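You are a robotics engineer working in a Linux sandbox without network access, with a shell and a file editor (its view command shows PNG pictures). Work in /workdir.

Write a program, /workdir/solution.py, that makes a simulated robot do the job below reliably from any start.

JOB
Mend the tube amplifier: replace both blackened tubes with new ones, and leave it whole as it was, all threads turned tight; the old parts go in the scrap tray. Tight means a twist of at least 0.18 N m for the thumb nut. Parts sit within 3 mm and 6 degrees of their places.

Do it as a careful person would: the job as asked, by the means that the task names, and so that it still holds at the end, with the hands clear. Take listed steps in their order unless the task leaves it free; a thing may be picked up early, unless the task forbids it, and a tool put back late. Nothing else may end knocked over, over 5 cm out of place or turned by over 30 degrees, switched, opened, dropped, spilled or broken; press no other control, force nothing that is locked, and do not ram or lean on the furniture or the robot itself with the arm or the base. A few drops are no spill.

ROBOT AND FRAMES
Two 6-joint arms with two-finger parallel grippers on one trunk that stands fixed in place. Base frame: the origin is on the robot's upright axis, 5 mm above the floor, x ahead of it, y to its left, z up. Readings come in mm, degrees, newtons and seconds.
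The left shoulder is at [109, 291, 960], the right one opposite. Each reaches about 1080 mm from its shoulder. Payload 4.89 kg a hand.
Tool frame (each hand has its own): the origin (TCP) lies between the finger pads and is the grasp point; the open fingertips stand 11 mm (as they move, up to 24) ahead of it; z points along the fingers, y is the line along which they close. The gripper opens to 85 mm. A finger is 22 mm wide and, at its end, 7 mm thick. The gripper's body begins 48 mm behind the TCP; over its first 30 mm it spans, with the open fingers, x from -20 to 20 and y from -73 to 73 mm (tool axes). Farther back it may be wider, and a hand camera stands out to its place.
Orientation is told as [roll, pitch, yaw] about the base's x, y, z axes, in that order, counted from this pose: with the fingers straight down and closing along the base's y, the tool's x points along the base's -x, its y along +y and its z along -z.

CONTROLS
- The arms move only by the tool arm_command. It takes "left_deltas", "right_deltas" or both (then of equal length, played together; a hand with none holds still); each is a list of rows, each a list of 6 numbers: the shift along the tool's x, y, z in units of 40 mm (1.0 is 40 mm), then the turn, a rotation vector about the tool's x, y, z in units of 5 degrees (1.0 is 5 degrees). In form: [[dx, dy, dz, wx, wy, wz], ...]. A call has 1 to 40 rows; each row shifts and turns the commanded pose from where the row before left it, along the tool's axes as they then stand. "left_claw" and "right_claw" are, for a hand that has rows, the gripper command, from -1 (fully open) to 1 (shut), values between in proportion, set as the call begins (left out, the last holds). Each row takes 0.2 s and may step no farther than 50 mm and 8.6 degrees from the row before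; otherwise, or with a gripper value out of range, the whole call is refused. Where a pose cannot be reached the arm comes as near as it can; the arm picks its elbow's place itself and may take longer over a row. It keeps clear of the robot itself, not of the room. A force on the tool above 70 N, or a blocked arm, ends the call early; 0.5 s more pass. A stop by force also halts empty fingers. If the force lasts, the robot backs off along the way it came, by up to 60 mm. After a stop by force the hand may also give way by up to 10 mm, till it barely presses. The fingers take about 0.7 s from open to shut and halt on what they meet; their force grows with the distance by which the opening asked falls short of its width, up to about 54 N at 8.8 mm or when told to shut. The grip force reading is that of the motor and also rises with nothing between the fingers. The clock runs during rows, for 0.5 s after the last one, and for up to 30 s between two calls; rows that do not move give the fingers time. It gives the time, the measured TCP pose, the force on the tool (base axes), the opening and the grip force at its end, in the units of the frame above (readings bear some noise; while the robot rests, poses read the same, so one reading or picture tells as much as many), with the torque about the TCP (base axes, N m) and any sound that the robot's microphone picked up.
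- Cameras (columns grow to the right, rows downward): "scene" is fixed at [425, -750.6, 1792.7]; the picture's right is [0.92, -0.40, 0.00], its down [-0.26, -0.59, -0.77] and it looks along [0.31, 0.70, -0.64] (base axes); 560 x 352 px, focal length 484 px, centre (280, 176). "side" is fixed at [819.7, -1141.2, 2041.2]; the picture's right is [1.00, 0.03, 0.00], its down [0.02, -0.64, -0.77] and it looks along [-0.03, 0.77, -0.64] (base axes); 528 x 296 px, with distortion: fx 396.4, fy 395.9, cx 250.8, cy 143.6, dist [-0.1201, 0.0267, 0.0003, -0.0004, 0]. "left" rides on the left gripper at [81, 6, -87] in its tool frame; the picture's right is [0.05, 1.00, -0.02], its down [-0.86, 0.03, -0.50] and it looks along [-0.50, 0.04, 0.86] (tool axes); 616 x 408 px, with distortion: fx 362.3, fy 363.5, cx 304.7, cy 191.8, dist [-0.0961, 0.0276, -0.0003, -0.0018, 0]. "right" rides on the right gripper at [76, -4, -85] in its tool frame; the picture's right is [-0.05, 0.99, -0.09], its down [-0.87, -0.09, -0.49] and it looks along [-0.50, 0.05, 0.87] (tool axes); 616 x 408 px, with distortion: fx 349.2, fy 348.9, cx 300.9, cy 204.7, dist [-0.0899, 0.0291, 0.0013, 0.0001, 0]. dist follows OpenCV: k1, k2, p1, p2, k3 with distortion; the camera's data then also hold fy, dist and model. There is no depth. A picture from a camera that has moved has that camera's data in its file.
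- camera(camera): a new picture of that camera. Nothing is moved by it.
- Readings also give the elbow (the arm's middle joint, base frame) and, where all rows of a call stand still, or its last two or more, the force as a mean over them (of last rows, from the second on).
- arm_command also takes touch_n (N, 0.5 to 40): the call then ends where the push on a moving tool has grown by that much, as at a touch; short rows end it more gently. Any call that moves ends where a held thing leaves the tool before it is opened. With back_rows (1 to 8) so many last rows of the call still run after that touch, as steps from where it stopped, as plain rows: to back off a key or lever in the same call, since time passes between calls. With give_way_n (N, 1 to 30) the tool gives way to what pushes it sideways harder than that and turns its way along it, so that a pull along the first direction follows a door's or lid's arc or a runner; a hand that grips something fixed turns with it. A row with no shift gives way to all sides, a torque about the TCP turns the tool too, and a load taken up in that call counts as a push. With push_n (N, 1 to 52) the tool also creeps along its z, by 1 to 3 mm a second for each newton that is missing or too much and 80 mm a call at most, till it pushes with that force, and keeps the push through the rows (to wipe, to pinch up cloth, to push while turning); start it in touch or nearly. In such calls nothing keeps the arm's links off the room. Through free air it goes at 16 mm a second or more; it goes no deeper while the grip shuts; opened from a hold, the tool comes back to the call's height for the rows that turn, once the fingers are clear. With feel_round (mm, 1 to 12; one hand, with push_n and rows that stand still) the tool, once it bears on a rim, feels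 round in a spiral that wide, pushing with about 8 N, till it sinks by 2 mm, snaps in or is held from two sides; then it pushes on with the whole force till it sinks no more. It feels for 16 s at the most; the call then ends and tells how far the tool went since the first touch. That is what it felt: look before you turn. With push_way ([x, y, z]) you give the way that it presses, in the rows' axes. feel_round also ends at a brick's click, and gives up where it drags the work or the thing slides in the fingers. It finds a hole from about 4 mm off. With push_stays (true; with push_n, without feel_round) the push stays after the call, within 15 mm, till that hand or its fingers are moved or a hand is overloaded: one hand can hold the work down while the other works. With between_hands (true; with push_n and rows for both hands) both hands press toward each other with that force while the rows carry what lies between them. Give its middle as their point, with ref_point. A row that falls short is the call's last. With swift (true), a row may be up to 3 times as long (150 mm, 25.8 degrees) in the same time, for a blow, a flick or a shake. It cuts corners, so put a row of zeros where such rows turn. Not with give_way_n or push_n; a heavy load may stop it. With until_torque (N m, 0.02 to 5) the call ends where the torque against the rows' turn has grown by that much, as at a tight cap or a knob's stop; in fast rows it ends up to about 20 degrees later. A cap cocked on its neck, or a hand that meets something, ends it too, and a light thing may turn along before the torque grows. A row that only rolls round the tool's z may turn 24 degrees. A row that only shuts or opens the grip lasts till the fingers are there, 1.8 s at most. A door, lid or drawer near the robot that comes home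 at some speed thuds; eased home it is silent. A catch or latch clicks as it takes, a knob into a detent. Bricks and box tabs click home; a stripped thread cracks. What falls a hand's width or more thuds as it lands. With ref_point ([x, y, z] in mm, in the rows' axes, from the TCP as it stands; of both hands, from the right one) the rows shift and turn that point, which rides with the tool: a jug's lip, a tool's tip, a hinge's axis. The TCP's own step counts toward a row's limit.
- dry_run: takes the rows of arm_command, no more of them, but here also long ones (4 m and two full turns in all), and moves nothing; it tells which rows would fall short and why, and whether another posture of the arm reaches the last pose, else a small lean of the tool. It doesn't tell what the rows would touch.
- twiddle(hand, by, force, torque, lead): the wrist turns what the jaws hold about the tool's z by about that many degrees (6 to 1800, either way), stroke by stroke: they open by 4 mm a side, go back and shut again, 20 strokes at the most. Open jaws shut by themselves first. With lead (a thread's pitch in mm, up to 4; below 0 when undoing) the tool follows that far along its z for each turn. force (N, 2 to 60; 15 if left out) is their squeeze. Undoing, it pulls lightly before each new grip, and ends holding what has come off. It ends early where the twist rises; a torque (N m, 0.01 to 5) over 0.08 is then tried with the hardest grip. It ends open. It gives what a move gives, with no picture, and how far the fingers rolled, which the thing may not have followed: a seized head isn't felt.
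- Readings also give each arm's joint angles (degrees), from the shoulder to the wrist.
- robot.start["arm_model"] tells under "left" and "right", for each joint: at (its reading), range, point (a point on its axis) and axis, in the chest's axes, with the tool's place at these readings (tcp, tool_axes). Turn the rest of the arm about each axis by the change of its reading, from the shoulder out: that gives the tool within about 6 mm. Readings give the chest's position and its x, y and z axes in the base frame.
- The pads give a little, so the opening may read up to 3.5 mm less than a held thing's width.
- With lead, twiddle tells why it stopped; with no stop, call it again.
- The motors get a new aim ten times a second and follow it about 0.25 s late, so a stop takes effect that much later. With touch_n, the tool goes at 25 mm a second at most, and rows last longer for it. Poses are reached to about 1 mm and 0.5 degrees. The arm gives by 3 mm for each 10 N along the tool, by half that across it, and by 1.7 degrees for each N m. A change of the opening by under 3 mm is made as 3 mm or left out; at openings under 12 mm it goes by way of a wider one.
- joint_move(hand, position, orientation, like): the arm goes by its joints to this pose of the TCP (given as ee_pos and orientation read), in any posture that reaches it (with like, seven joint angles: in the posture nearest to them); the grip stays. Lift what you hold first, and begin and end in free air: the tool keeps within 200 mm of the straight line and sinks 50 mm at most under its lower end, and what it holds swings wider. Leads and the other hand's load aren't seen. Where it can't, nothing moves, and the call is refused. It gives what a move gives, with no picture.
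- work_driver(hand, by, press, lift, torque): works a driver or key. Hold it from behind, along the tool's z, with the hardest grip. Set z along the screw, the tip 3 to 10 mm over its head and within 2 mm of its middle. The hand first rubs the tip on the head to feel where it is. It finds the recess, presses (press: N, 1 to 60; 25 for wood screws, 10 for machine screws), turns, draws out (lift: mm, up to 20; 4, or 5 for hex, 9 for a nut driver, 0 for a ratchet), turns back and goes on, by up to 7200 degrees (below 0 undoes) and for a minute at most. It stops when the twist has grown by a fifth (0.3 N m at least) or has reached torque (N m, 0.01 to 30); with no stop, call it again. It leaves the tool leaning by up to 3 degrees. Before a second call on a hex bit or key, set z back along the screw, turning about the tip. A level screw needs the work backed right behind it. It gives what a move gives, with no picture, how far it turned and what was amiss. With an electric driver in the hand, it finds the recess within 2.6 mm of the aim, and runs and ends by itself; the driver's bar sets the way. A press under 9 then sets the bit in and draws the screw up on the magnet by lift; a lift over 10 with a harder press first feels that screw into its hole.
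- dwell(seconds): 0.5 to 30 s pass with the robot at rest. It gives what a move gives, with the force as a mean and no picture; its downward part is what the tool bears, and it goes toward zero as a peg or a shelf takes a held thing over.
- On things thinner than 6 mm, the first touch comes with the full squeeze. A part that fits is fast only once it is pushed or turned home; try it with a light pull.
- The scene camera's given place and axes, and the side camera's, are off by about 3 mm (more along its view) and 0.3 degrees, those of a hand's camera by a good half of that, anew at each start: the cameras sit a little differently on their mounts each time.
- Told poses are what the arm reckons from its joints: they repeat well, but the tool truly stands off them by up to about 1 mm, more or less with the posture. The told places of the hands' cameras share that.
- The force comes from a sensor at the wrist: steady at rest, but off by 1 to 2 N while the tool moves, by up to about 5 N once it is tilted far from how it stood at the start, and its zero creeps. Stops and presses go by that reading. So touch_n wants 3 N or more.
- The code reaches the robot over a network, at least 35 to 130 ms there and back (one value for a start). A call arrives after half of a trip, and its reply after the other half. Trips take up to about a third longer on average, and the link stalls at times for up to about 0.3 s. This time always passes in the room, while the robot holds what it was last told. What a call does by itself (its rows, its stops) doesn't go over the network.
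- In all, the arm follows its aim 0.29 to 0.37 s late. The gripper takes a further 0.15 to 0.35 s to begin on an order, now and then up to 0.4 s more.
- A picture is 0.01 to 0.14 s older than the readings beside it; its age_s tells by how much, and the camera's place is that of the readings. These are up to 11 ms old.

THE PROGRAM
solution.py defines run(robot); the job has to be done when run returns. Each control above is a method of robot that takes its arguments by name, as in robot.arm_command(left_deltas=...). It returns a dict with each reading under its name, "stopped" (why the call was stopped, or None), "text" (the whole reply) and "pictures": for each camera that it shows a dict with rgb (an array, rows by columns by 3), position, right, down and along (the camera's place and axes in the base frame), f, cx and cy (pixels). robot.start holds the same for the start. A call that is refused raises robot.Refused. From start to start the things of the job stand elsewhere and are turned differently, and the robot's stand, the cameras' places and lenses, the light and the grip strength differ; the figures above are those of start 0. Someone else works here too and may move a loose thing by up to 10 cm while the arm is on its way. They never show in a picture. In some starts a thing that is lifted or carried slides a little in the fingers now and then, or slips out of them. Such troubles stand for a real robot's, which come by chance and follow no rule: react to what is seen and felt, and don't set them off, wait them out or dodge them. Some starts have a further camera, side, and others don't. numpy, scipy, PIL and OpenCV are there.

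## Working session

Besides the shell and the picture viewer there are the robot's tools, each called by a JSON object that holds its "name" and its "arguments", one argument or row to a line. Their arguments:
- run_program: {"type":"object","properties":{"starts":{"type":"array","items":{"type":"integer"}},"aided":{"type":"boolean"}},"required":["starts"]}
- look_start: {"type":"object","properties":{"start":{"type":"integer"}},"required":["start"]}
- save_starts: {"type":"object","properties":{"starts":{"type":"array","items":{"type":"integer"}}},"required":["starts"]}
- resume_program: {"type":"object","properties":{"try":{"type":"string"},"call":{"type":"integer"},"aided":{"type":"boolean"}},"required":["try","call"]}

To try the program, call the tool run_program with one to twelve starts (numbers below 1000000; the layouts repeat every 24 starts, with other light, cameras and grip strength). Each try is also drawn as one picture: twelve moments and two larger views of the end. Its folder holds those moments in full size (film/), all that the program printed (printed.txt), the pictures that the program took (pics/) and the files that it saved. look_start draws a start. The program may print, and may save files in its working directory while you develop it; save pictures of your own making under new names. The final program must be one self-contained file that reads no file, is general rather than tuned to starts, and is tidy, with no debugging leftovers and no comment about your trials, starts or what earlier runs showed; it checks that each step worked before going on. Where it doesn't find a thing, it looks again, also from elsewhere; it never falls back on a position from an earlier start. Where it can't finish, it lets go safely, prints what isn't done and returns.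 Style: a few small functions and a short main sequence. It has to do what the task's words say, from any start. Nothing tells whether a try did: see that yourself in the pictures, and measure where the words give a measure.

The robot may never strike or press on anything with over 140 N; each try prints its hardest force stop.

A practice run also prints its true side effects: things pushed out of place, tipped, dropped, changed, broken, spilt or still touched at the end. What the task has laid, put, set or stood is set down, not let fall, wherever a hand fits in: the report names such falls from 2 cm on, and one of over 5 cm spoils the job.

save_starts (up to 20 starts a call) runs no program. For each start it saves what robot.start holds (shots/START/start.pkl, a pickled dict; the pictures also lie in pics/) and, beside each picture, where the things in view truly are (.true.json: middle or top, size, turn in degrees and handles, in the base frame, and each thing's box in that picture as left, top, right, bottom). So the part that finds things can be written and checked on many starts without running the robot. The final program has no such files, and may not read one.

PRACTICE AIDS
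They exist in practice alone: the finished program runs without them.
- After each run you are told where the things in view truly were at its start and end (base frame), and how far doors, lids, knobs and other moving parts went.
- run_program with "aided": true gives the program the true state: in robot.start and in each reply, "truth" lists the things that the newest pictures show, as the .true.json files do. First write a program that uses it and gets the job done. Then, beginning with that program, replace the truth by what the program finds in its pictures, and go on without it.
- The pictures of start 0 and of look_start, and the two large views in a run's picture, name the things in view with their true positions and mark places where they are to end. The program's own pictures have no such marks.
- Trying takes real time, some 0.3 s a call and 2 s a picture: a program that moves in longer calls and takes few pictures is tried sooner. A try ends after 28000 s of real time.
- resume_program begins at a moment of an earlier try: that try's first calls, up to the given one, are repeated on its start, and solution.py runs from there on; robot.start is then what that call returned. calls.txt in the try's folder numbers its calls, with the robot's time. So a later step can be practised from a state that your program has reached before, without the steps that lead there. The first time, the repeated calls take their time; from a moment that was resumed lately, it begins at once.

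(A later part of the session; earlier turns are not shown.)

```bash
cd /workdir && cat src/a_geo.py src/b_arm.py src/c_pic.py
```

```text
"""Mend the tube amplifier: open it, swap both blackened tubes and close it again.

Lengths are in mm and angles in degrees.  A pose is a 4 x 4 matrix in the base frame.
"""
from contextlib import suppress
from functools import lru_cache
from itertools import product
from operator import itemgetter

import cv2
import numpy as np
from scipy import ndimage
from scipy.optimize import least_squares
from scipy.spatial.transform import Rotation

X, Y, Z = np.eye(3)


class Trouble(Exception):
    """A step did not work out."""


# ---------------------------------------------------------------- geometry

def unit(v):
    return v / np.linalg.norm(v, axis=-1, keepdims=True)


def shift(x=0.0, y=0.0, z=0.0):
    pose = np.eye(4)
    pose[:3, 3] = x, y, z
    return pose


def turn(axis, angle):
    pose = np.eye(4)
    pose[:3, :3] = cv2.Rodrigues(np.radians(angle) * np.asarray(axis, float))[0]
    return pose


def frame(origin, y, z):
    """The pose at origin with this z axis, and its y axis as near to y as can be."""
    z = unit(z)
    x = unit(np.cross(y, z))
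    pose = shift(*origin)
    pose[:3, :3] = np.column_stack([x, np.cross(z, x), z])
    return pose


def level(x, y, z, yaw=0.0):
    return shift(x, y, z) @ turn(Z, yaw)


def inv(pose):
    return np.linalg.inv(pose)


def at(pose, points=(0.0, 0.0, 0.0)):
    """Points of a pose's frame in the base frame; without points, its origin."""
    return np.asarray(points, float) @ pose[:3, :3].T + pose[:3, 3]


def bearing(v):
    return np.degrees(np.arctan2(v[1], v[0]))


def apart(a, b):
    return np.linalg.norm(at(a) - at(b))


def nudged(pose, step):
    """The pose after a shift (step[:3]) and a turn (step[3:6]) along its own axes."""
    return pose @ shift(*step[:3]) @ turn(step[3:6], 1.0)


def step_between(a, b):
    change = inv(a) @ b
    return np.r_[at(change), Rotation.from_matrix(change[:3, :3]).as_rotvec(degrees=True)]


def straight(start, end, stride):
    """Poses from start to end that lie at most stride and 7 degrees apart."""
    step = step_between(start, end)
    count = int(max(np.linalg.norm(step[:3]) / stride, np.linalg.norm(step[3:]) / 7)) + 1
    return [nudged(start, step * (i + 1) / count) for i in range(count)]


def lattice(*ticks):
    return np.array(list(product(*ticks)), float)


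FINGERS_DOWN = turn(Y, 180)

first = itemgetter(0)

# ---------------------------------------------------------------- arm model

ARM_BASE = np.array([60.0, 420.0, 960.0])     # of the left arm; the right one mirrors it
ARM_LENGTH, WRIST_ASIDE, WRIST_LINK, HAND_LENGTH = 815.0, 134.0, 100.0, 242.2
ROLL_LIMIT = 171.0
MIRROR = {"left": np.eye(4), "right": np.diag([1.0, -1.0, 1.0, 1.0])}


def posture_of(side, pose):
    """A tool pose as (swing of the arm, wrist's reach, wrist's height, pitch, side lean, roll)."""
    pose = MIRROR[side] @ pose @ MIRROR[side]
    wrist = at(pose, [0, 0, -HAND_LENGTH]) - ARM_BASE
    swing = bearing(wrist) + np.degrees(np.arcsin(min(1.0, WRIST_ASIDE / np.hypot(*wrist[:2]))))
    back = turn(Z, -swing)
    local, wrist = back @ pose, at(back, wrist)
    pitch, lean = np.arctan2(local[0, 2], -local[2, 2]), np.arcsin(np.clip(local[1, 2], -1, 1))
    roll = np.arctan2(-local[1, 0], local[1, 1])
    return np.array([swing, wrist[0] - WRIST_LINK * np.cos(pitch), wrist[2] - WRIST_LINK * np.sin(pitch),
                     *np.degrees([pitch, lean, roll])])


def wrist_of(posture):
    swing, reach, height, pitch = posture[:4]
    return level(*ARM_BASE, swing) @ shift(reach, -WRIST_ASIDE, height) @ turn(Y, -pitch)


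def pose_of(side, posture):
    hand = wrist_of(posture) @ shift(WRIST_LINK) @ turn(X, posture[4]) @ turn(Z, posture[5])
    return MIRROR[side] @ hand @ FINGERS_DOWN @ shift(z=HAND_LENGTH) @ MIRROR[side]


def reaches(side, pose):
    swing, reach, height, pitch, lean, roll = posture_of(side, pose)
    return (250 < np.hypot(reach, height) < ARM_LENGTH and -50 < pitch < 66 and abs(lean) < 62
            and abs(roll) < ROLL_LIMIT)


def fingertip(width):
    """How far the fingertips stand ahead of the TCP at this opening."""
    return np.sqrt(57.5 ** 2 - (width / 2 - 5.5) ** 2) - 33.2


def beads(start, end, radius, count):
    """A row of balls (x, y, z, radius)."""
    return np.linspace([*start, radius], [*end, radius], count)


def placed(pose, balls):
    return np.column_stack([at(pose, balls[:, :3]), balls[:, 3]])


PALM = np.vstack([beads((0, 0, -105), (0, 0, -262), 43, 7), beads((50, 0, -120), (88, 0, -104), 25, 3),
                  beads((0, -45, -75), (0, 45, -75), 21, 6)])


@lru_cache(maxsize=None)
def finger_balls(width):
    """Balls that fill the fingers and their links at this opening, in the tool frame."""
    tip, pad, rows = fingertip(width), width / 2, []
    for x, y in product((-1, 0, 1), (-1, 1)):
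        rows += [beads((7.8 * x, y * (pad + 3.4), tip - 3), (7.8 * x, y * (pad + 3.4), tip - 35), 3.4, 7),
                 beads((5 * x, y * (pad + 6), tip - 14), (7 * x, y * (pad + 10), tip - 38), 4, 4),
                 beads((12 * x, y * (pad + 8), tip - 45), (12 * x, y * 14, -75), 7.5, 4),
                 beads((6 * x, y * (pad + 25), tip - 51), (3 * x, y * 62, -76), 8, 4)]
    return np.vstack(rows)


def arm_balls(side, posture):
    """Balls round the wrist and the end of the forearm, with a margin, in the base frame."""
    wrist = wrist_of(posture)
    links = np.vstack([beads((0, 0, 0), (100, 0, 0), 55, 4), beads((0, 0, 0), (0, 150, 0), 64, 5)])
    slope = np.degrees(np.arctan2(posture[2], posture[1])
                       - np.arccos(min(1.0, np.hypot(*posture[1:3]) / ARM_LENGTH)))
    forearm = wrist @ turn(Y, posture[3] - slope)
    return placed(MIRROR[side], np.vstack([placed(wrist, links),
                                           placed(forearm, beads((0, 127, 0), (-240, 127, 0), 55, 7))]))


def block(pose, low, high, radius=0.0):
    """A solid: the box between two corners in a pose's frame, grown by a radius."""
    low, high = np.array(low, float), np.array(high, float)
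    return inv(pose @ shift(*(low + high) / 2)), (high - low) / 2, radius


def gaps(points, solids):
    """How far each point lies from the nearest solid."""
    intos, halves, radii = map(np.array, zip(*solids))
    beyond = np.abs(points @ intos[:, :3, :3].transpose(0, 2, 1) + intos[:, None, :3, 3]) - halves[:, None]
    outside = np.linalg.norm(np.maximum(beyond, 0), axis=2) + np.minimum(beyond.max(axis=2), 0)
    return (outside - radii[:, None]).min(axis=0)


def clearance(balls, solids):
    return (gaps(balls[:, :3], solids) - balls[:, 3]).min()


# ---------------------------------------------------------------- pictures

class Picture:
    """A camera's picture with the geometry to measure in it."""

    def __init__(self, shot):
        self.rgb = cv2.GaussianBlur(np.asarray(shot["rgb"], np.float32), (0, 0), 0.7)
        self.pose = frame(shot["position"], np.array(shot["down"]), np.array(shot["along"]))
        self.focal, self.centre = np.array([shot["f"], shot.get("fy", shot["f"])]), [shot["cx"], shot["cy"]]
        self.dist = shot.get("dist", np.zeros(5))

    def pixels(self, points):
        local = at(inv(self.pose), points)
        depth = np.maximum(local[..., 2], 1.0)
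        x, y = local[..., 0] / depth, local[..., 1] / depth
        k1, k2, p1, p2, k3 = self.dist
        r2 = np.minimum(x * x + y * y, 2.0)
        radial = 1 + r2 * (k1 + r2 * (k2 + r2 * k3)) + np.clip(2 * (p1 * y + p2 * x), -0.1, 0.1)
        return np.stack([x * radial + p2 * r2, y * radial + p1 * r2], axis=-1) * self.focal + self.centre

    def pitch(self, point):
        """The size of a pixel at a point."""
        return np.linalg.norm(point - at(self.pose)) / self.focal[0]

    def sample(self, pixels):
        """The colours at these pixels; NaN where nothing is seen."""
        places = [pixels[..., 1], pixels[..., 0]]
        return np.stack([ndimage.map_coordinates(self.rgb[..., c], places, order=1, cval=np.nan)
                         for c in range(3)], axis=-1)

    def colours(self, points):
        return self.sample(self.pixels(points))

    def plan(self, centre, span, cell):
        """The points of a level square grid round centre, and the colours seen at them."""
        ticks = np.arange(-round(span / cell), round(span / cell) + 1) * cell
        grid = np.stack(np.meshgrid(ticks, ticks, [0.0], indexing="ij"), axis=-1)[:, :, 0] + centre
        return grid, self.colours(grid)

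    def blot(self, balls):
        """Leave out what these balls cover."""
        for ball, pixel in zip(balls, self.pixels(balls[:, :3])):
            if np.abs(pixel).max() < 2000:
                radius = int((ball[3] + 1.5) / self.pitch(ball[:3]))
                cv2.circle(self.rgb, pixel.astype(int).tolist(), radius, [np.nan] * 3, -1)


def triangulate(pictures, sightings):
    """The point where the lines of sight meet; sightings holds a point on each of them."""
    eyes = np.array([at(picture.pose) for picture in pictures])
    across = [np.eye(3) - np.outer(ray, ray) for ray in unit(sightings - eyes)]
    return np.linalg.solve(sum(across), sum(a @ eye for a, eye in zip(across, eyes)))


def darkness(rgb):
    return -np.log(np.clip(rgb.mean(axis=-1), 60, 170))


def blueness(rgb):
    return np.log((rgb[..., 2] + 15) / (rgb[..., :2].mean(axis=-1) + 15))


def redness(rgb):
    return np.log((rgb[..., 0] + 20) / (rgb[..., 1] + 20))


def blur(values, sigma):
    """A Gaussian mean that leaves out NaN."""
    known = np.isfinite(values)
    total, weight = (cv2.GaussianBlur(a.astype(np.float32), (0, 0), sigma) for a in (np.nan_to_num(values), known))
    return np.where(known, total / np.maximum(weight, 1e-6), np.nan)


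def spots(picture, centre, span, radius, feature, count):
    """The places at centre's height where a patch of this radius stands out most by a feature."""
    grid, rgb = picture.plan(centre, span, radius / 6)
    excess = np.nan_to_num(blur(feature(rgb), 3.2) - blur(feature(rgb), 7.0))
    peaks = (excess == ndimage.maximum_filter(excess, 11)) & (excess > 0.03)
    return grid[peaks][np.argsort(-excess[peaks])[:count]]


def contrast(picture, values, bodies, margin):
    """How clearly the silhouette of some convex bodies stands out in a picture's values from a margin round it."""
    outlines = [picture.pixels(body) for body in bodies]
    rim, corners = int(margin / picture.pitch(bodies[0][0])) + 2, np.vstack(outlines)
    low, high = np.clip([corners.min(axis=0) - rim - 1, corners.max(axis=0) + rim + 2], 0, values.shape[::-1]).astype(int)
    share = min(1.0, np.prod(high - low) / np.prod(np.ptp(corners, axis=0) + 2 * rim))
    if share < 0.3:
        return 0.0
    values = values[low[1]:high[1], low[0]:high[0]]
    inside = np.zeros(values.shape, np.uint8)
    for outline in outlines:
        cv2.fillConvexPoly(inside, cv2.convexHull(((outline - low) * 16).astype(np.int32)), 1, shift=4)
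    around = cv2.dilate(inside, np.ones((2 * rim + 1,) * 2, np.uint8)) - inside
    means, spreads = np.transpose([np.ravel(cv2.meanStdDev(values, mask=mask)) for mask in (inside, around)])
    return share * around.any() * max(0.0, means[0] - means[1]) / np.sqrt(spreads @ spreads + 0.02)


def climb(merit, pose, stride, angle):
    """Improve a level pose by ever smaller shifts and turns: (merit, pose)."""
    best, steps = merit(pose), np.diag([stride] * 3 + [angle] * 3)[[0, 1, 5]]
    for size in (1, 0.5, 0.25, 0.12):
        before = None
        while best != before:
            before = best
            for step in np.vstack([steps, -steps]) * size:
                best, pose = max((best, pose), (merit(nudged(pose, step)), nudged(pose, step)), key=first)
    return best, pose


# ---------------------------------------------------------------- outlines

# An outline is an array of short strokes (n x 2 points) that lie along a thing's edges.

def line(start, end, count):
    points = np.linspace(start, end, count + 1)
    return np.stack([points[:-1], points[1:]], axis=1)


def circle(radius, z=0.0, y=0.0, count=24):
    angles, radius = line(0, 2 * np.pi, count), radius / np.cos(np.pi / count)
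    return np.stack([radius * np.cos(angles), radius * np.sin(angles) + y, np.full_like(angles, z)], axis=-1)


def rectangle(width, length, corner=4.0):
    x, y = width / 2, length / 2
    half = np.vstack([line((x, corner - y, 0), (x, y - corner, 0), int(length / 6)),
                      line((corner - x, y, 0), (x - corner, y, 0), int(width / 3))])
    return np.vstack([half, -half])


def flanks(eye, radius, low, high, count, y=0.0):
    """The sides of an upright cylinder as seen from a point."""
    x = radius * min(0.9, radius / np.hypot(eye[0], eye[1] - y))
    side = line((x, np.sqrt(radius ** 2 - x ** 2), low), (x, np.sqrt(radius ** 2 - x ** 2), high), count)
    return at(level(0, y, 0, bearing(eye - y * Y)), np.vstack([side, side * [1, -1, 1]]))


def sweep(picture, outline_from, pose, span, turns=(0,)):
    """The level shift (up to span) and the turn that lay an outline best on a picture's edges: (merit, pose).

    outline_from(eye) gives the outline in its own frame as it is seen from a point.
    """
    eye, centre = at(picture.pose), at(pose)
    cell = max(picture.pitch(centre), span / 130)
    poses = [shift(*centre) @ turn(Z, angle) @ shift(*-centre) @ pose for angle in turns]
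    rays = [at(p, outline_from(at(inv(p), eye))) - eye for p in poses]
    flats = [(eye - centre + ray * (centre - eye)[2] / ray[..., 2:])[..., :2] / cell for ray in rays]
    rim, reach = min(400, int(np.abs(np.vstack(flats)).max()) + 1), int(span / cell)
    slopes = np.gradient(np.sqrt(picture.plan(centre, (rim + reach) * cell, cell)[1]), axis=(0, 1))
    edges = np.array([np.linalg.norm(slopes[1] * np.cos(a) - slopes[0] * np.sin(a), axis=-1)
                      for a in np.radians(range(0, 180, 15))], np.float32)
    edges = ndimage.gaussian_filter(np.sqrt(np.minimum(np.nan_to_num(edges), 1.2)), (0, 0.8, 0.8))
    edges -= 0.7 * edges.mean(axis=0)
    found = []
    for turned, flat in zip(poses, flats):
        ways = np.round(bearing((flat[:, 1] - flat[:, 0]).T) / 15).astype(int) % 12
        cells = np.clip(np.round(flat.mean(axis=1)).astype(int) + rim, 0, 2 * rim)
        merit = sum(edges[way, i:i + 2 * reach + 1, j:j + 2 * reach + 1] for way, (i, j) in zip(ways, cells))
        best = np.array(np.unravel_index(merit.argmax(), merit.shape))
        found.append((merit.max() / len(flat), shift(*(best - reach) * cell) @ turned))
    return max(found, key=first)


def nearest_edges(picture, outline, reach):
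    """For each stroke the best edge within reach: its pixel, its normal and a weight, NaN where it is not in view."""
    ends = picture.pixels(outline)
    middles, normals = ends.mean(axis=1), unit((ends[:, 1] - ends[:, 0])[:, ::-1] * [1, -1] + 1e-9)
    span = max(2.5, reach / picture.pitch(outline.mean(axis=(0, 1))))
    offsets = np.arange(-int(4 * span) - 4, int(4 * span) + 5) / 4
    light = picture.sample(middles[:, None] + offsets[:, None] * normals[:, None]) ** 2
    tones = light / (light.mean(axis=1, keepdims=True) + 100) ** 0.75 / 4
    strength = ndimage.gaussian_filter1d(np.linalg.norm(tones[:, 8:] - tones[:, :-8], axis=-1), 1.5, axis=1)
    peaks = (strength[:, 1:-1] > strength[:, :-2]) & (strength[:, 1:-1] >= strength[:, 2:])
    merit = peaks * np.sqrt(strength[:, 1:-1]) * np.exp(-0.7 * (offsets[5:-5] / span) ** 2)
    pixels = middles + offsets[5:-5][merit.argmax(axis=1), None] * normals
    return pixels, normals, np.clip((merit.max(axis=1) - 0.45) / 0.7, 0, 1)


def fit(pictures, outline_from, pose, give, reaches=(2.5, 2.0, 1.2, 0.8)):
    """Fit a pose to the edges in the pictures: (share of the outline that lies on edges, pose).

    give tells how far the pose may be off along and about each of its axes.
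    """
    start, values = pose, np.zeros(6)
    for reach in reaches:
        outlines = [outline_from(at(inv(pose), at(picture.pose))) for picture in pictures]
        pixels, normals, weights = map(np.concatenate, zip(*(
            nearest_edges(picture, at(pose, outline), reach) for picture, outline in zip(pictures, outlines))))

        def misses(v):
            drawn = [picture.pixels(at(nudged(start, v * give), outline.mean(axis=1)))
                     for picture, outline in zip(pictures, outlines)]
            return ((np.vstack(drawn) - pixels) * normals).sum(axis=1)

        values = least_squares(lambda v: np.r_[misses(v) * np.nan_to_num(weights), np.tile(v, 16) / 2], values,
                               loss="cauchy", f_scale=reach).x
        pose = nudged(start, values * give)
    hits = (np.abs(misses(values)) < 1.3) * np.nan_to_num(weights)
    return hits.sum() / max(np.isfinite(weights).sum(), 0.7 * len(weights)), pose
```

```bash
cd /workdir && cat src/d_hand.py src/e_parts.py
```

```text
# ---------------------------------------------------------------- one hand

STILL = np.zeros(6)
OPEN = 85.0
REST = level(470, 400, 1150) @ FINGERS_DOWN
SIGHT = np.array([-0.40, 0.0, 0.92])      # the camera's line of sight past the fingers
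OPEN_PADS = np.vstack([line(*edge) * [1, k, 1] for k in (-1, 1) for edge in (
    ((-10.8, 42.65, -20), (-10.8, 42.65, 4), 10), ((-6, 42.65, 10.8), (6, 42.65, 10.8), 10),
    ((11, 43, 7.7), (11, 48, 7.7), 8), ((11, 49.15, 1), (11, 49.15, 6.5), 5))])


class Hand:
    """One arm with its gripper and camera, its latest readings and the part that it holds."""

    def __init__(self, robot, side):
        self.robot, self.side, self.base = robot, side, at(MIRROR[side], ARM_BASE)
        self.part, self.hold = None, None      # hold is the tool's pose in the frame of the part
        self.read(robot.start)
        picture = Picture(robot.start["pictures"][side])
        self.told_mount = inv(self.pose) @ picture.pose
        self.mount, self.mount_share = self.told_mount, 0.6
        self.calibrate(picture)

    def read(self, reply):
        side = self.side
        roll, pitch, yaw = reply[side + "_orientation"]
        self.pose = level(*reply[side + "_ee_pos"], yaw) @ turn(Y, pitch) @ turn(X, roll) @ FINGERS_DOWN
        self.force = np.array(reply[side + "_wrist_force"])
        self.width, self.stopped = reply[side + "_width"], reply["stopped"] or ""

    def play(self, steps, width=None, **feeling):
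        """Run steps (mm and degrees along the tool's axes). A stop that was not felt for is trouble."""
        rows = (np.reshape(steps, (-1, 6)) / [40, 40, 40, 5, 5, 5]).tolist()
        claw = {} if width is None else {self.side + "_claw": float(np.clip(1 - 2 * width / OPEN, -1, 1))}
        for start in range(0, len(rows), 40):
            self.read(self.robot.arm_command(**{self.side + "_deltas": rows[start:start + 40]}, **claw, **feeling))
            if self.stopped and not feeling:
                raise Trouble(self.stopped)
            if self.stopped:
                break

    def grip(self, width):
        self.play([STILL], width)

    def follow(self, poses, **options):
        self.play([step_between(a, b) for a, b in zip([self.pose, *poses], poses)] + [STILL], **options)

    def move(self, goal, stride=30.0, **options):
        """Go straight to a pose, by at most stride a row."""
        self.follow([self.eased(pose) for pose in straight(self.pose, goal, stride)], **options)

    def settle(self, goal):
        """Go to a pose and take out what is left between the tool and it."""
        for _ in range(3):
            if np.abs(step_between(self.pose, self.eased(goal))).max() > 0.35:
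                self.move(goal, 15)

    def rise(self, height, stride=20.0, **feeling):
        self.move(shift(z=height) @ self.pose, stride, **feeling)

    def lower(self, goal, beyond):
        """Go down to a pose, and on by up to beyond, till something is touched: the height left over the pose."""
        near = shift(z=min(5, self.over(goal))) @ goal
        self.follow([self.eased(pose) for pose in straight(self.pose, near, 5) + straight(near, shift(z=-beyond) @ goal, 1.5)],
                    touch_n=4)
        return self.over(goal)

    def over(self, pose):
        return self.pose[2, 3] - pose[2, 3]

    def press(self, force, **feeling):
        self.play([STILL] * 10, push_n=force, push_way=(-self.pose[2, :3]).tolist(), **feeling)

    def relax(self, idle):
        """Back off till the upward force reads as it does when idle."""
        for _ in range(6):
            if self.force[2] > idle + 3:
                self.rise((self.force[2] - idle) * 0.3, 4)

    def is_anchored(self):
        """Whether what is held stands a light pull; if not, it is lifted a little."""
        self.rise(6, 0.8, touch_n=5)
        return bool(self.stopped)

    def spin(self, angle, pace=23.0, pitch=0.0, **feeling):
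        """Roll clockwise about the fingers, by pace a row, along a thread of this pitch."""
        count = int(np.ceil(abs(angle) / pace))
        self.play([np.array([0, 0, pitch / 360, 0, 0, 1]) * angle / count] * count, **feeling)

    def roll(self):
        """How far the wrist stands clockwise from the middle of its range."""
        return -MIRROR[self.side][1, 1] * posture_of(self.side, self.pose)[5]

    def eased(self, pose, pivot=20 * Z, most=45):
        """The pose, leaned away from the arm's base about a point of the tool as little as it takes to reach it."""
        axis = unit(np.cross(at(pose, pivot) - self.base, Z)) @ pose[:3, :3]
        leaned = (pose @ shift(*pivot) @ turn(axis, angle) @ shift(*-pivot) for angle in range(most))
        return next((option for option in leaned if reaches(self.side, option)), pose)

    def balls(self, pose, width):
        load = [placed(inv(self.hold), self.part.balls)] if self.part else []
        return np.vstack([placed(pose, np.vstack([PALM, finger_balls(width), *load])),
                          arm_balls(self.side, posture_of(self.side, pose))])

    def comfort(self, pose, width, solids):
        """How well the hand can take a pose among the solids; minus infinity if it cannot."""
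        gap = clearance(self.balls(pose, width), solids) if reaches(self.side, self.eased(pose, most=5)) else 0
        if gap < 1:
            return -np.inf
        return 6 - 5 / gap - 6 * (not reaches(self.side, pose)) - abs(posture_of(self.side, pose)[5]) / 200

    def route(self, goal, lifts):
        """Poses that lead to the goal, with the wrist raised by lifts after the start and before the end."""
        start, end = posture_of(self.side, self.pose), posture_of(self.side, goal)
        stops, poses = [start, start.copy(), end.copy(), end], []
        for stop, lift in zip(stops[1:3], lifts):
            stop[2] += lift
            stop[1] = min(stop[1], np.sqrt(ARM_LENGTH ** 2 - stop[2] ** 2))
        for a, b in zip(stops, stops[1:]):
            probes = [pose_of(self.side, posture) for posture in np.linspace(a, b, 6)]
            steps = 5 * np.array([step_between(p, q) for p, q in zip(probes, probes[1:])])
            count = max(np.linalg.norm(steps[:, :3], axis=1).max() / 36, np.linalg.norm(steps[:, 3:], axis=1).max() / 8)
            poses += [pose_of(self.side, posture) for posture in np.linspace(a, b, int(count + 0.999) + 1)[1:]]
        return poses or [goal]

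    def travel(self, goal, solids, width=None):
        """Go to a pose by the lowest route that keeps clear of the solids."""
        span = max(self.width, width or 0)
        ends = [(pose, clearance(self.balls(pose, span), solids) - 2) for pose in (self.pose, goal)]
        for lifts in sorted(product((0, 30, 70, 120, 180, 260), repeat=2), key=sum):
            poses = self.route(goal, lifts)
            halves = [nudged(a, step_between(a, b) / 2) for a, b in zip([self.pose, *poses], poses)]
            if all(clearance(self.balls(pose, span), solids) > min(18, *(gap + apart(pose, end) / 20 for end, gap in ends))
                   for pose in halves + poses):
                return self.follow(poses, width=width)
        raise Trouble("there is no clear way for the %s hand" % self.side)

    def calibrate(self, picture):
        """Find how the camera truly sits on the hand from the open fingers in its picture."""
        picture.pose = self.told_mount
        for depth in (-3, 0, 3):
            pose = sweep(picture, lambda eye: OPEN_PADS, shift(z=depth), 7)[1]
            share, pose = fit([picture], lambda eye: OPEN_PADS, pose, (9, 9, 9, 0, 0, 0.3), (1.5, 1.0, 0.7))
            if share > self.mount_share:
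                self.mount, self.mount_share = inv(pose) @ self.told_mount, share

    def look(self):
        picture = Picture(self.robot.camera(camera=self.side)["pictures"][self.side])
        self.pose = picture.pose @ inv(self.told_mount)
        if self.width > OPEN - 0.5 and self.mount_share < 0.9:
            self.calibrate(picture)
        picture.pose = self.pose @ self.mount
        picture.blot(placed(self.pose, finger_balls(self.width)))
        return picture


# ---------------------------------------------------------------- the things of the job

# Measures are nominal: each is multiplied by the scale that is measured between the nuts.
# Heights are counted from the deck of the chassis.
STUD_Y, SOCKET_Y = 60.2, 26.0
MAT, SOCKET_TOP, SHOULDER, BAR_TOP, CAGE_TOP, STUD_TOP = -50.3, 11.7, 89.5, 99.0, 104.7, 114.7
PITCH, TIGHT = 1.0, 0.26      # the nuts' thread in mm, and the twist in N m to which they are turned


class Thing:
    """Something with a flat top; its frame has its origin in the middle of that top."""

    turns = range(-90, 90, 2)      # the turns that a search tries
    give = (4, 4, 8, 3, 3, 4)      # how far a fit may move it
    least_share = 0.6              # how much of its outline must be seen
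    fitted, seen_by = False, None

    def __init__(self, scale, pose=None, seat=None):
        self.scale, self.pose, self.seat = scale, pose, seat
        self.size = np.multiply(self.SIZE, scale)
        points = lattice(*(np.linspace(-length / 2 + 3, length / 2 - 3, int(length / 26) + 2) for length in self.size))
        self.balls = np.column_stack([points - self.size / 2 * Z, np.full(len(points), 4)])

    def outline(self, eye):
        return self.edges(eye / self.scale) * self.scale

    def solids(self):
        return [block(self.pose, self.size * [-0.5, -0.5, -1], self.size * [0.5, 0.5, 0])]

    def resting(self, point, yaw):
        return level(*point + self.size * Z, yaw)

    def refit(self, picture, pose, span, turns=(0,), give=None):
        return fit([picture], self.outline, sweep(picture, self.outline, pose, span, turns)[1], give or self.give)

    def search(self, picture, near, span):
        """The best match within span of a point at the mat's height, on the mat or beside it: (share, pose)."""
        yaw = 0 if self.pose is None else bearing(self.pose[:, 0])
        return max((self.refit(picture, self.resting(near - drop * Z, yaw), span, self.turns) for drop in (0, 9)), key=first)


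class Stand(Thing):
    name, SIZE = "tube stand", (45.0, 107.0, 13.0)

    def edges(self, eye):
        return np.vstack([rectangle(*self.SIZE[:2]), circle(10, y=-29), circle(10, y=29)])


class Tray(Thing):
    name, SIZE = "scrap tray", (1.0, 1.0, 32.0)

    def solids(self):
        x, y, height = self.size * [0.5, 0.5, 1]
        return [block(self.pose @ turn(Z, angle), (*low, -height), (x, y, 0))
                for angle in (0, 180) for low in ((x - 5, -y), (-x, y - 5))]

    def search(self, picture, near, span):
        """The rectangle that is blue at the height of both its rim and its foot; its size is measured too."""
        for spot in spots(picture, near + 31 * Z, span, 75, blueness, 2):
            (grid, rim), (_, foot) = (picture.plan(spot - drop * Z, 130, 1.0) for drop in (0, 25))
            blue, radii = np.minimum(blueness(rim), blueness(foot)), np.linalg.norm(grid - spot, axis=2)
            inner, outer = (np.percentile(np.nan_to_num(blue[zone]), 80) for zone in (radii < 50, abs(radii - 110) < 10))
            patches = ndimage.label(ndimage.binary_opening(blue > 0.35 * inner + 0.65 * outer))[0]
            patch = np.isin(patches, patches[radii < 50]) & (patches > 0)
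            if patch.sum() > 4000 and np.isfinite(blue[ndimage.binary_dilation(patch, iterations=3)]).all():
                hull = cv2.convexHull(grid[patch][:, :2].astype(np.float32))
                centre, sides, yaw = cv2.minAreaRect(hull)
                if 90 < min(sides) and max(sides) < 160 and cv2.contourArea(hull) > 0.88 * np.prod(sides):
                    self.size[:2] = sides
                    return 1.0, level(*centre, spot[2], yaw)
        return 0.0, None

    def contains(self, part):
        return np.all(np.abs(at(inv(self.pose) @ part.pose, part.balls[:, :3])) < self.size * [0.5, 0.5, 1])


class Chassis(Thing):
    """Its frame has its origin on the deck between the sockets, and y toward the transformers."""

    name, SIZE = "chassis", (134.6, 174.0, -MAT)
    turns, give, least_share = range(-25, 26), (4, 4, 0.5, 0, 0, 3), 0.5
    cover = ()      # the solids that hide parts of it

    def solids(self):
        boxes = [((-80, -87, MAT), (68, 164, 0), 0), ((-58, 97, 0), (58, 156, 53), 0)]
        for y in (-STUD_Y, STUD_Y):
            boxes += [((0, y, 0), (0, y, SHOULDER - 3), 5), ((0, y, 0), (0, y, STUD_TOP - 2), 3)]
        return [block(self.pose, *(np.multiply(measure, self.scale) for measure in box)) for box in boxes]

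    def edges(self, eye):
        edges = [rectangle(134.6, 250.8) + (0, 38.4, -2.5)]
        for k in (-1, 1):
            edges += [rectangle(28, 56.4) + (31.1 * k, 127, 52.2), flanks(eye, 5, 15, SHOULDER - 2, 10, STUD_Y * k),
                      flanks(eye, 2.9, SHOULDER + 2, STUD_TOP - 2, 14, STUD_Y * k),
                      circle(17, SOCKET_TOP, SOCKET_Y * k), circle(4.2, SOCKET_TOP, SOCKET_Y * k, 12)]
        edges = np.vstack(edges)
        rays = edges[:, 0] + np.arange(8, 130, 6)[:, None, None] * unit(eye - edges[:, 0])
        free = gaps(at(self.pose, rays.reshape(-1, 3) * self.scale), [*self.solids(), *self.cover])
        return edges[free.reshape(len(rays), -1).min(axis=0) > 0]


class Part(Thing):
    """A part of the amplifier that slips over the two studs; seat is its pose in the chassis' frame."""

    slack = 12.0                   # how much wider than the part the fingers open
    play = (1, 8, 4, 8, 1, 1.5)    # how far it may lie off in the fingers
    spins = (0,)                   # the turns about its z that leave it the same
    perch = 12.0                   # how far over the expected height it may be let go
    low = True                     # whether the fingertips come down to what it lies on

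    def edges(self, eye):
        return np.vstack([rectangle(*self.SIZE[:2]), *(circle(3.6, y=y, count=20) for y in (-STUD_Y, STUD_Y))])

    def holds(self):
        """The ways to take it: (merit, its pose as the hold sees it, the tool's pose in its frame)."""
        height = fingertip(self.size[0]) - min(self.size[2] - 1.5, 20)
        return [(0, self.pose @ turn(Z, spin), level(0, 0, height, yaw) @ FINGERS_DOWN)
                for spin in self.spins for yaw in (-90, 90)]

    def loosen(self, hand):
        hand.rise(self.travel, 5, touch_n=9)
        if hand.stopped:
            raise Trouble("the %s does not come free" % self.name)

    def fasten(self, hand, goal):
        self.enter(hand, goal)
        if abs(hand.over(goal)) > 3:
            raise Trouble("the %s does not go down on the studs" % self.name)

    def enter(self, hand, goal, force=0):
        """Lower it to its seat, feel for the way in if it stops on a rim, and press it home with a force."""
        above = shift(z=self.entry + 5) @ goal
        if hand.lower(above, 0) > 3:
            raise Trouble("something is in the way of the %s" % self.name)
        hand.settle(above)
        idle = hand.force[2]
        if hand.lower(goal, 4) > self.entry / 2:
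            hand.press(10, feel_round=4)
        if hand.over(goal) < self.entry / 2 and force:
            hand.press(force)
        hand.relax(idle)


class Cage(Part):
    name, SIZE = "cage", (54.4, 157.2, CAGE_TOP)
    travel, entry = 130, 12        # over its seat: the height that clears all, and that at which it meets the studs
    parking, low = (-20, 460, MAT), False


class Bar(Part):
    name, SIZE = "retainer bar", (21.4, 140.0, BAR_TOP - SHOULDER)
    travel, entry = 45, 26
    parking = (-20, 250, MAT)

    @property
    def low(self):
        return not self.fitted


class Nut(Part):
    name, SIZE = "thumb nut", (25.2, 25.2, 12.6)
    turns, spins, play = (0,), range(0, 180, 30), (1, 8, 2, 4, 0, 0)
    travel, entry = 30, 10
    parking = (-70, 360, MAT)

    def edges(self, eye):
        return np.vstack([circle(12.6, count=36), circle(3.2, count=12)])

    def loosen(self, hand):
        for _ in range(15):
            hand.grip(self.size[0] + 9)
            hand.spin(160 - hand.roll())
            hand.grip(self.size[0] - 5)
            hand.spin(-320, pitch=PITCH)
            if not hand.is_anchored():
                return super().loosen(hand)
        raise Trouble("the thumb nut does not come off")

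    def fasten(self, hand, goal):
        goal = goal @ inv(hand.hold) @ turn(Z, hand.roll() + 160) @ hand.hold
        hand.spin(-160 - hand.roll())
        hand.settle(shift(z=self.entry + 5) @ goal)
        idle = hand.force[2]
        hand.lower(shift(z=self.entry) @ goal, 8)
        hand.spin(320, 8, push_n=6)
        hand.relax(idle)
        if not hand.is_anchored():
            raise Trouble("the thumb nut does not take the thread")
        for stroke in range(11):
            hand.grip(self.size[0] + 9)
            hand.spin(-160 - hand.roll())
            hand.grip(self.size[0] - 3)
            hand.spin(320, 23 if stroke < 6 else 8, PITCH, until_torque=0.1)
            if hand.stopped:
                break
        hand.grip(self.size[0] + 9)
        hand.read(hand.robot.twiddle(hand=hand.side, by=720, force=30, torque=TIGHT, lead=PITCH))
        if "torque" not in hand.stopped or hand.over(goal) > 4:
            raise Trouble("the thumb nut does not come tight on the cage")


class Tube(Part):
    """A tube's frame has its origin in the middle of its base, and z toward the glass top."""

    SIZE = (28.8, 28.8, 87.8)
    BASE, GRIP, DOME, TOP = 10.2, 40.0, 53.5, 65.3
    turns, spins = range(0, 360, 4), [way + angle for angle in range(-55, 56, 10) for way in (180, 0)]
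    give, play = (5, 5, 5, 7, 7, 0), (4, 1, 8, 2, 12, 0)
    slack, travel, entry = 10.0, 35, 12
    parking = (-30, -380, MAT)

    def __init__(self, scale, pose=None, seat=None):
        super().__init__(scale, pose, seat)
        self.balls = np.vstack([beads(-2 * Z, 51 * Z, 15, 6), beads(-18 * Z, -14 * Z, 5, 2)]) * scale

    def edges(self, eye):
        rims = np.vstack([circle(15.2, z) for z in (-self.BASE, self.BASE - 0.3)])
        squash = np.array([1, 1, (self.TOP - self.DOME) / 14.4])
        dome = at(frame(0 * Z, np.cross(Z, eye), (eye - self.DOME * Z) / squash), circle(14.4)) * squash
        return np.vstack([flanks(eye, 15.4, -9, 9, 10), flanks(eye, 14.4, 14, 52, 14), flanks(eye, 3.7, -21, -18, 2),
                          rims[unit(rims.mean(axis=1)[:, :2]) @ unit(eye[:2]) > 0.15],
                          dome[dome[:, :, 2].min(axis=1) > 0] + self.DOME * Z])

    def solids(self):
        return [block(self.pose, -6 * Z * self.scale, 51 * Z * self.scale, 15.4 * self.scale)]

    def resting(self, point, yaw):
        return level(*point + 15 * self.scale * Z, yaw) @ turn(Y, -90)

    @property
    def low(self):
        return self.pose[2, 2] < 0.7

    def hold(self, height, slant, roll, flip):
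        """The tool at a slant to the axis, with its tips as far past it as the ground under a lying tube allows."""
        a, r = np.radians([slant, abs(roll)])
        bite = ((12.8 * self.scale - 23 * np.sin(r)) / np.cos(r) - 9.5 * abs(np.cos(a))) / max(np.sin(a), 0.2)
        return (shift(z=height * self.scale) @ turn(Y, slant) @ FINGERS_DOWN @ turn(Z, flip)
                @ shift(z=bite - fingertip(self.size[0])))

    def holds(self):
        if not self.low:
            return [(-abs(slant - 50) / 15, self.pose @ turn(Z, spin), self.hold(self.GRIP, slant, 0, 180))
                    for slant, spin in product((50, 40, 60, 25), self.spins)]
        upward = self.pose @ turn(Z, bearing(self.pose[2]))
        return [(-abs(abs(slant - 90) - 30) / 15 - (roll / 11) ** 2 - abs(height - self.GRIP) / 10,
                 upward @ turn(Z, roll), self.hold(height, slant, roll, 180 * (slant < 90)))
                for height, slant, roll in product((self.GRIP, 25), (35, 45, 55, 65, 75, 89, 91, 105, 120, 135, 145),
                                                   (0, -10, 10, -20, 20, -30, 30))]

    def loosen(self, hand):
        """A brisk pull frees the tube before the chassis can follow it."""
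        idle = hand.force[2]
        hand.grip(0)
        hand.rise(70, 80, swift=True)
        if hand.force[2] < idle - 8:
            hand.rise(-70, 5)
            raise Trouble("the tube does not leave its socket")

    def fasten(self, hand, goal):
        for force in (35, 50):
            self.enter(hand, goal, force)
            if hand.is_anchored():
                return
        raise Trouble("the tube does not go into its socket")


class OldTube(Tube):
    name, least_share, perch = "blackened tube", 0.45, 30

    def solids(self):
        return super().solids() if self.fitted else []


class NewTube(Tube):
    name = "new tube"

    def search(self, picture, near, span):
        """Its red base shows where to look; it may lie or stand."""
        found = [(0.0, None)]
        for spot in spots(picture, near + 11 * Z, span, 17, redness, 6):
            ray = (at(picture.pose) - spot) / (at(picture.pose) - spot)[2]
            for share, pose in (self.refit(picture, level(*spot) @ turn(Y, -90), 7, self.turns),
                                self.refit(picture, level(*spot + 11 * ray), 18)):
                facing = pose @ turn(Z, bearing(at(inv(pose), at(picture.pose))))
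                base, glass = (np.median(redness(picture.colours(at(facing, lattice([13], [-7, 0, 7], heights)))))
                               for heights in ((-5, 0, 5), (35, 42, 49)))
                found.append((share * (base - glass > 0.25), pose))
        return max(found, key=first)
```

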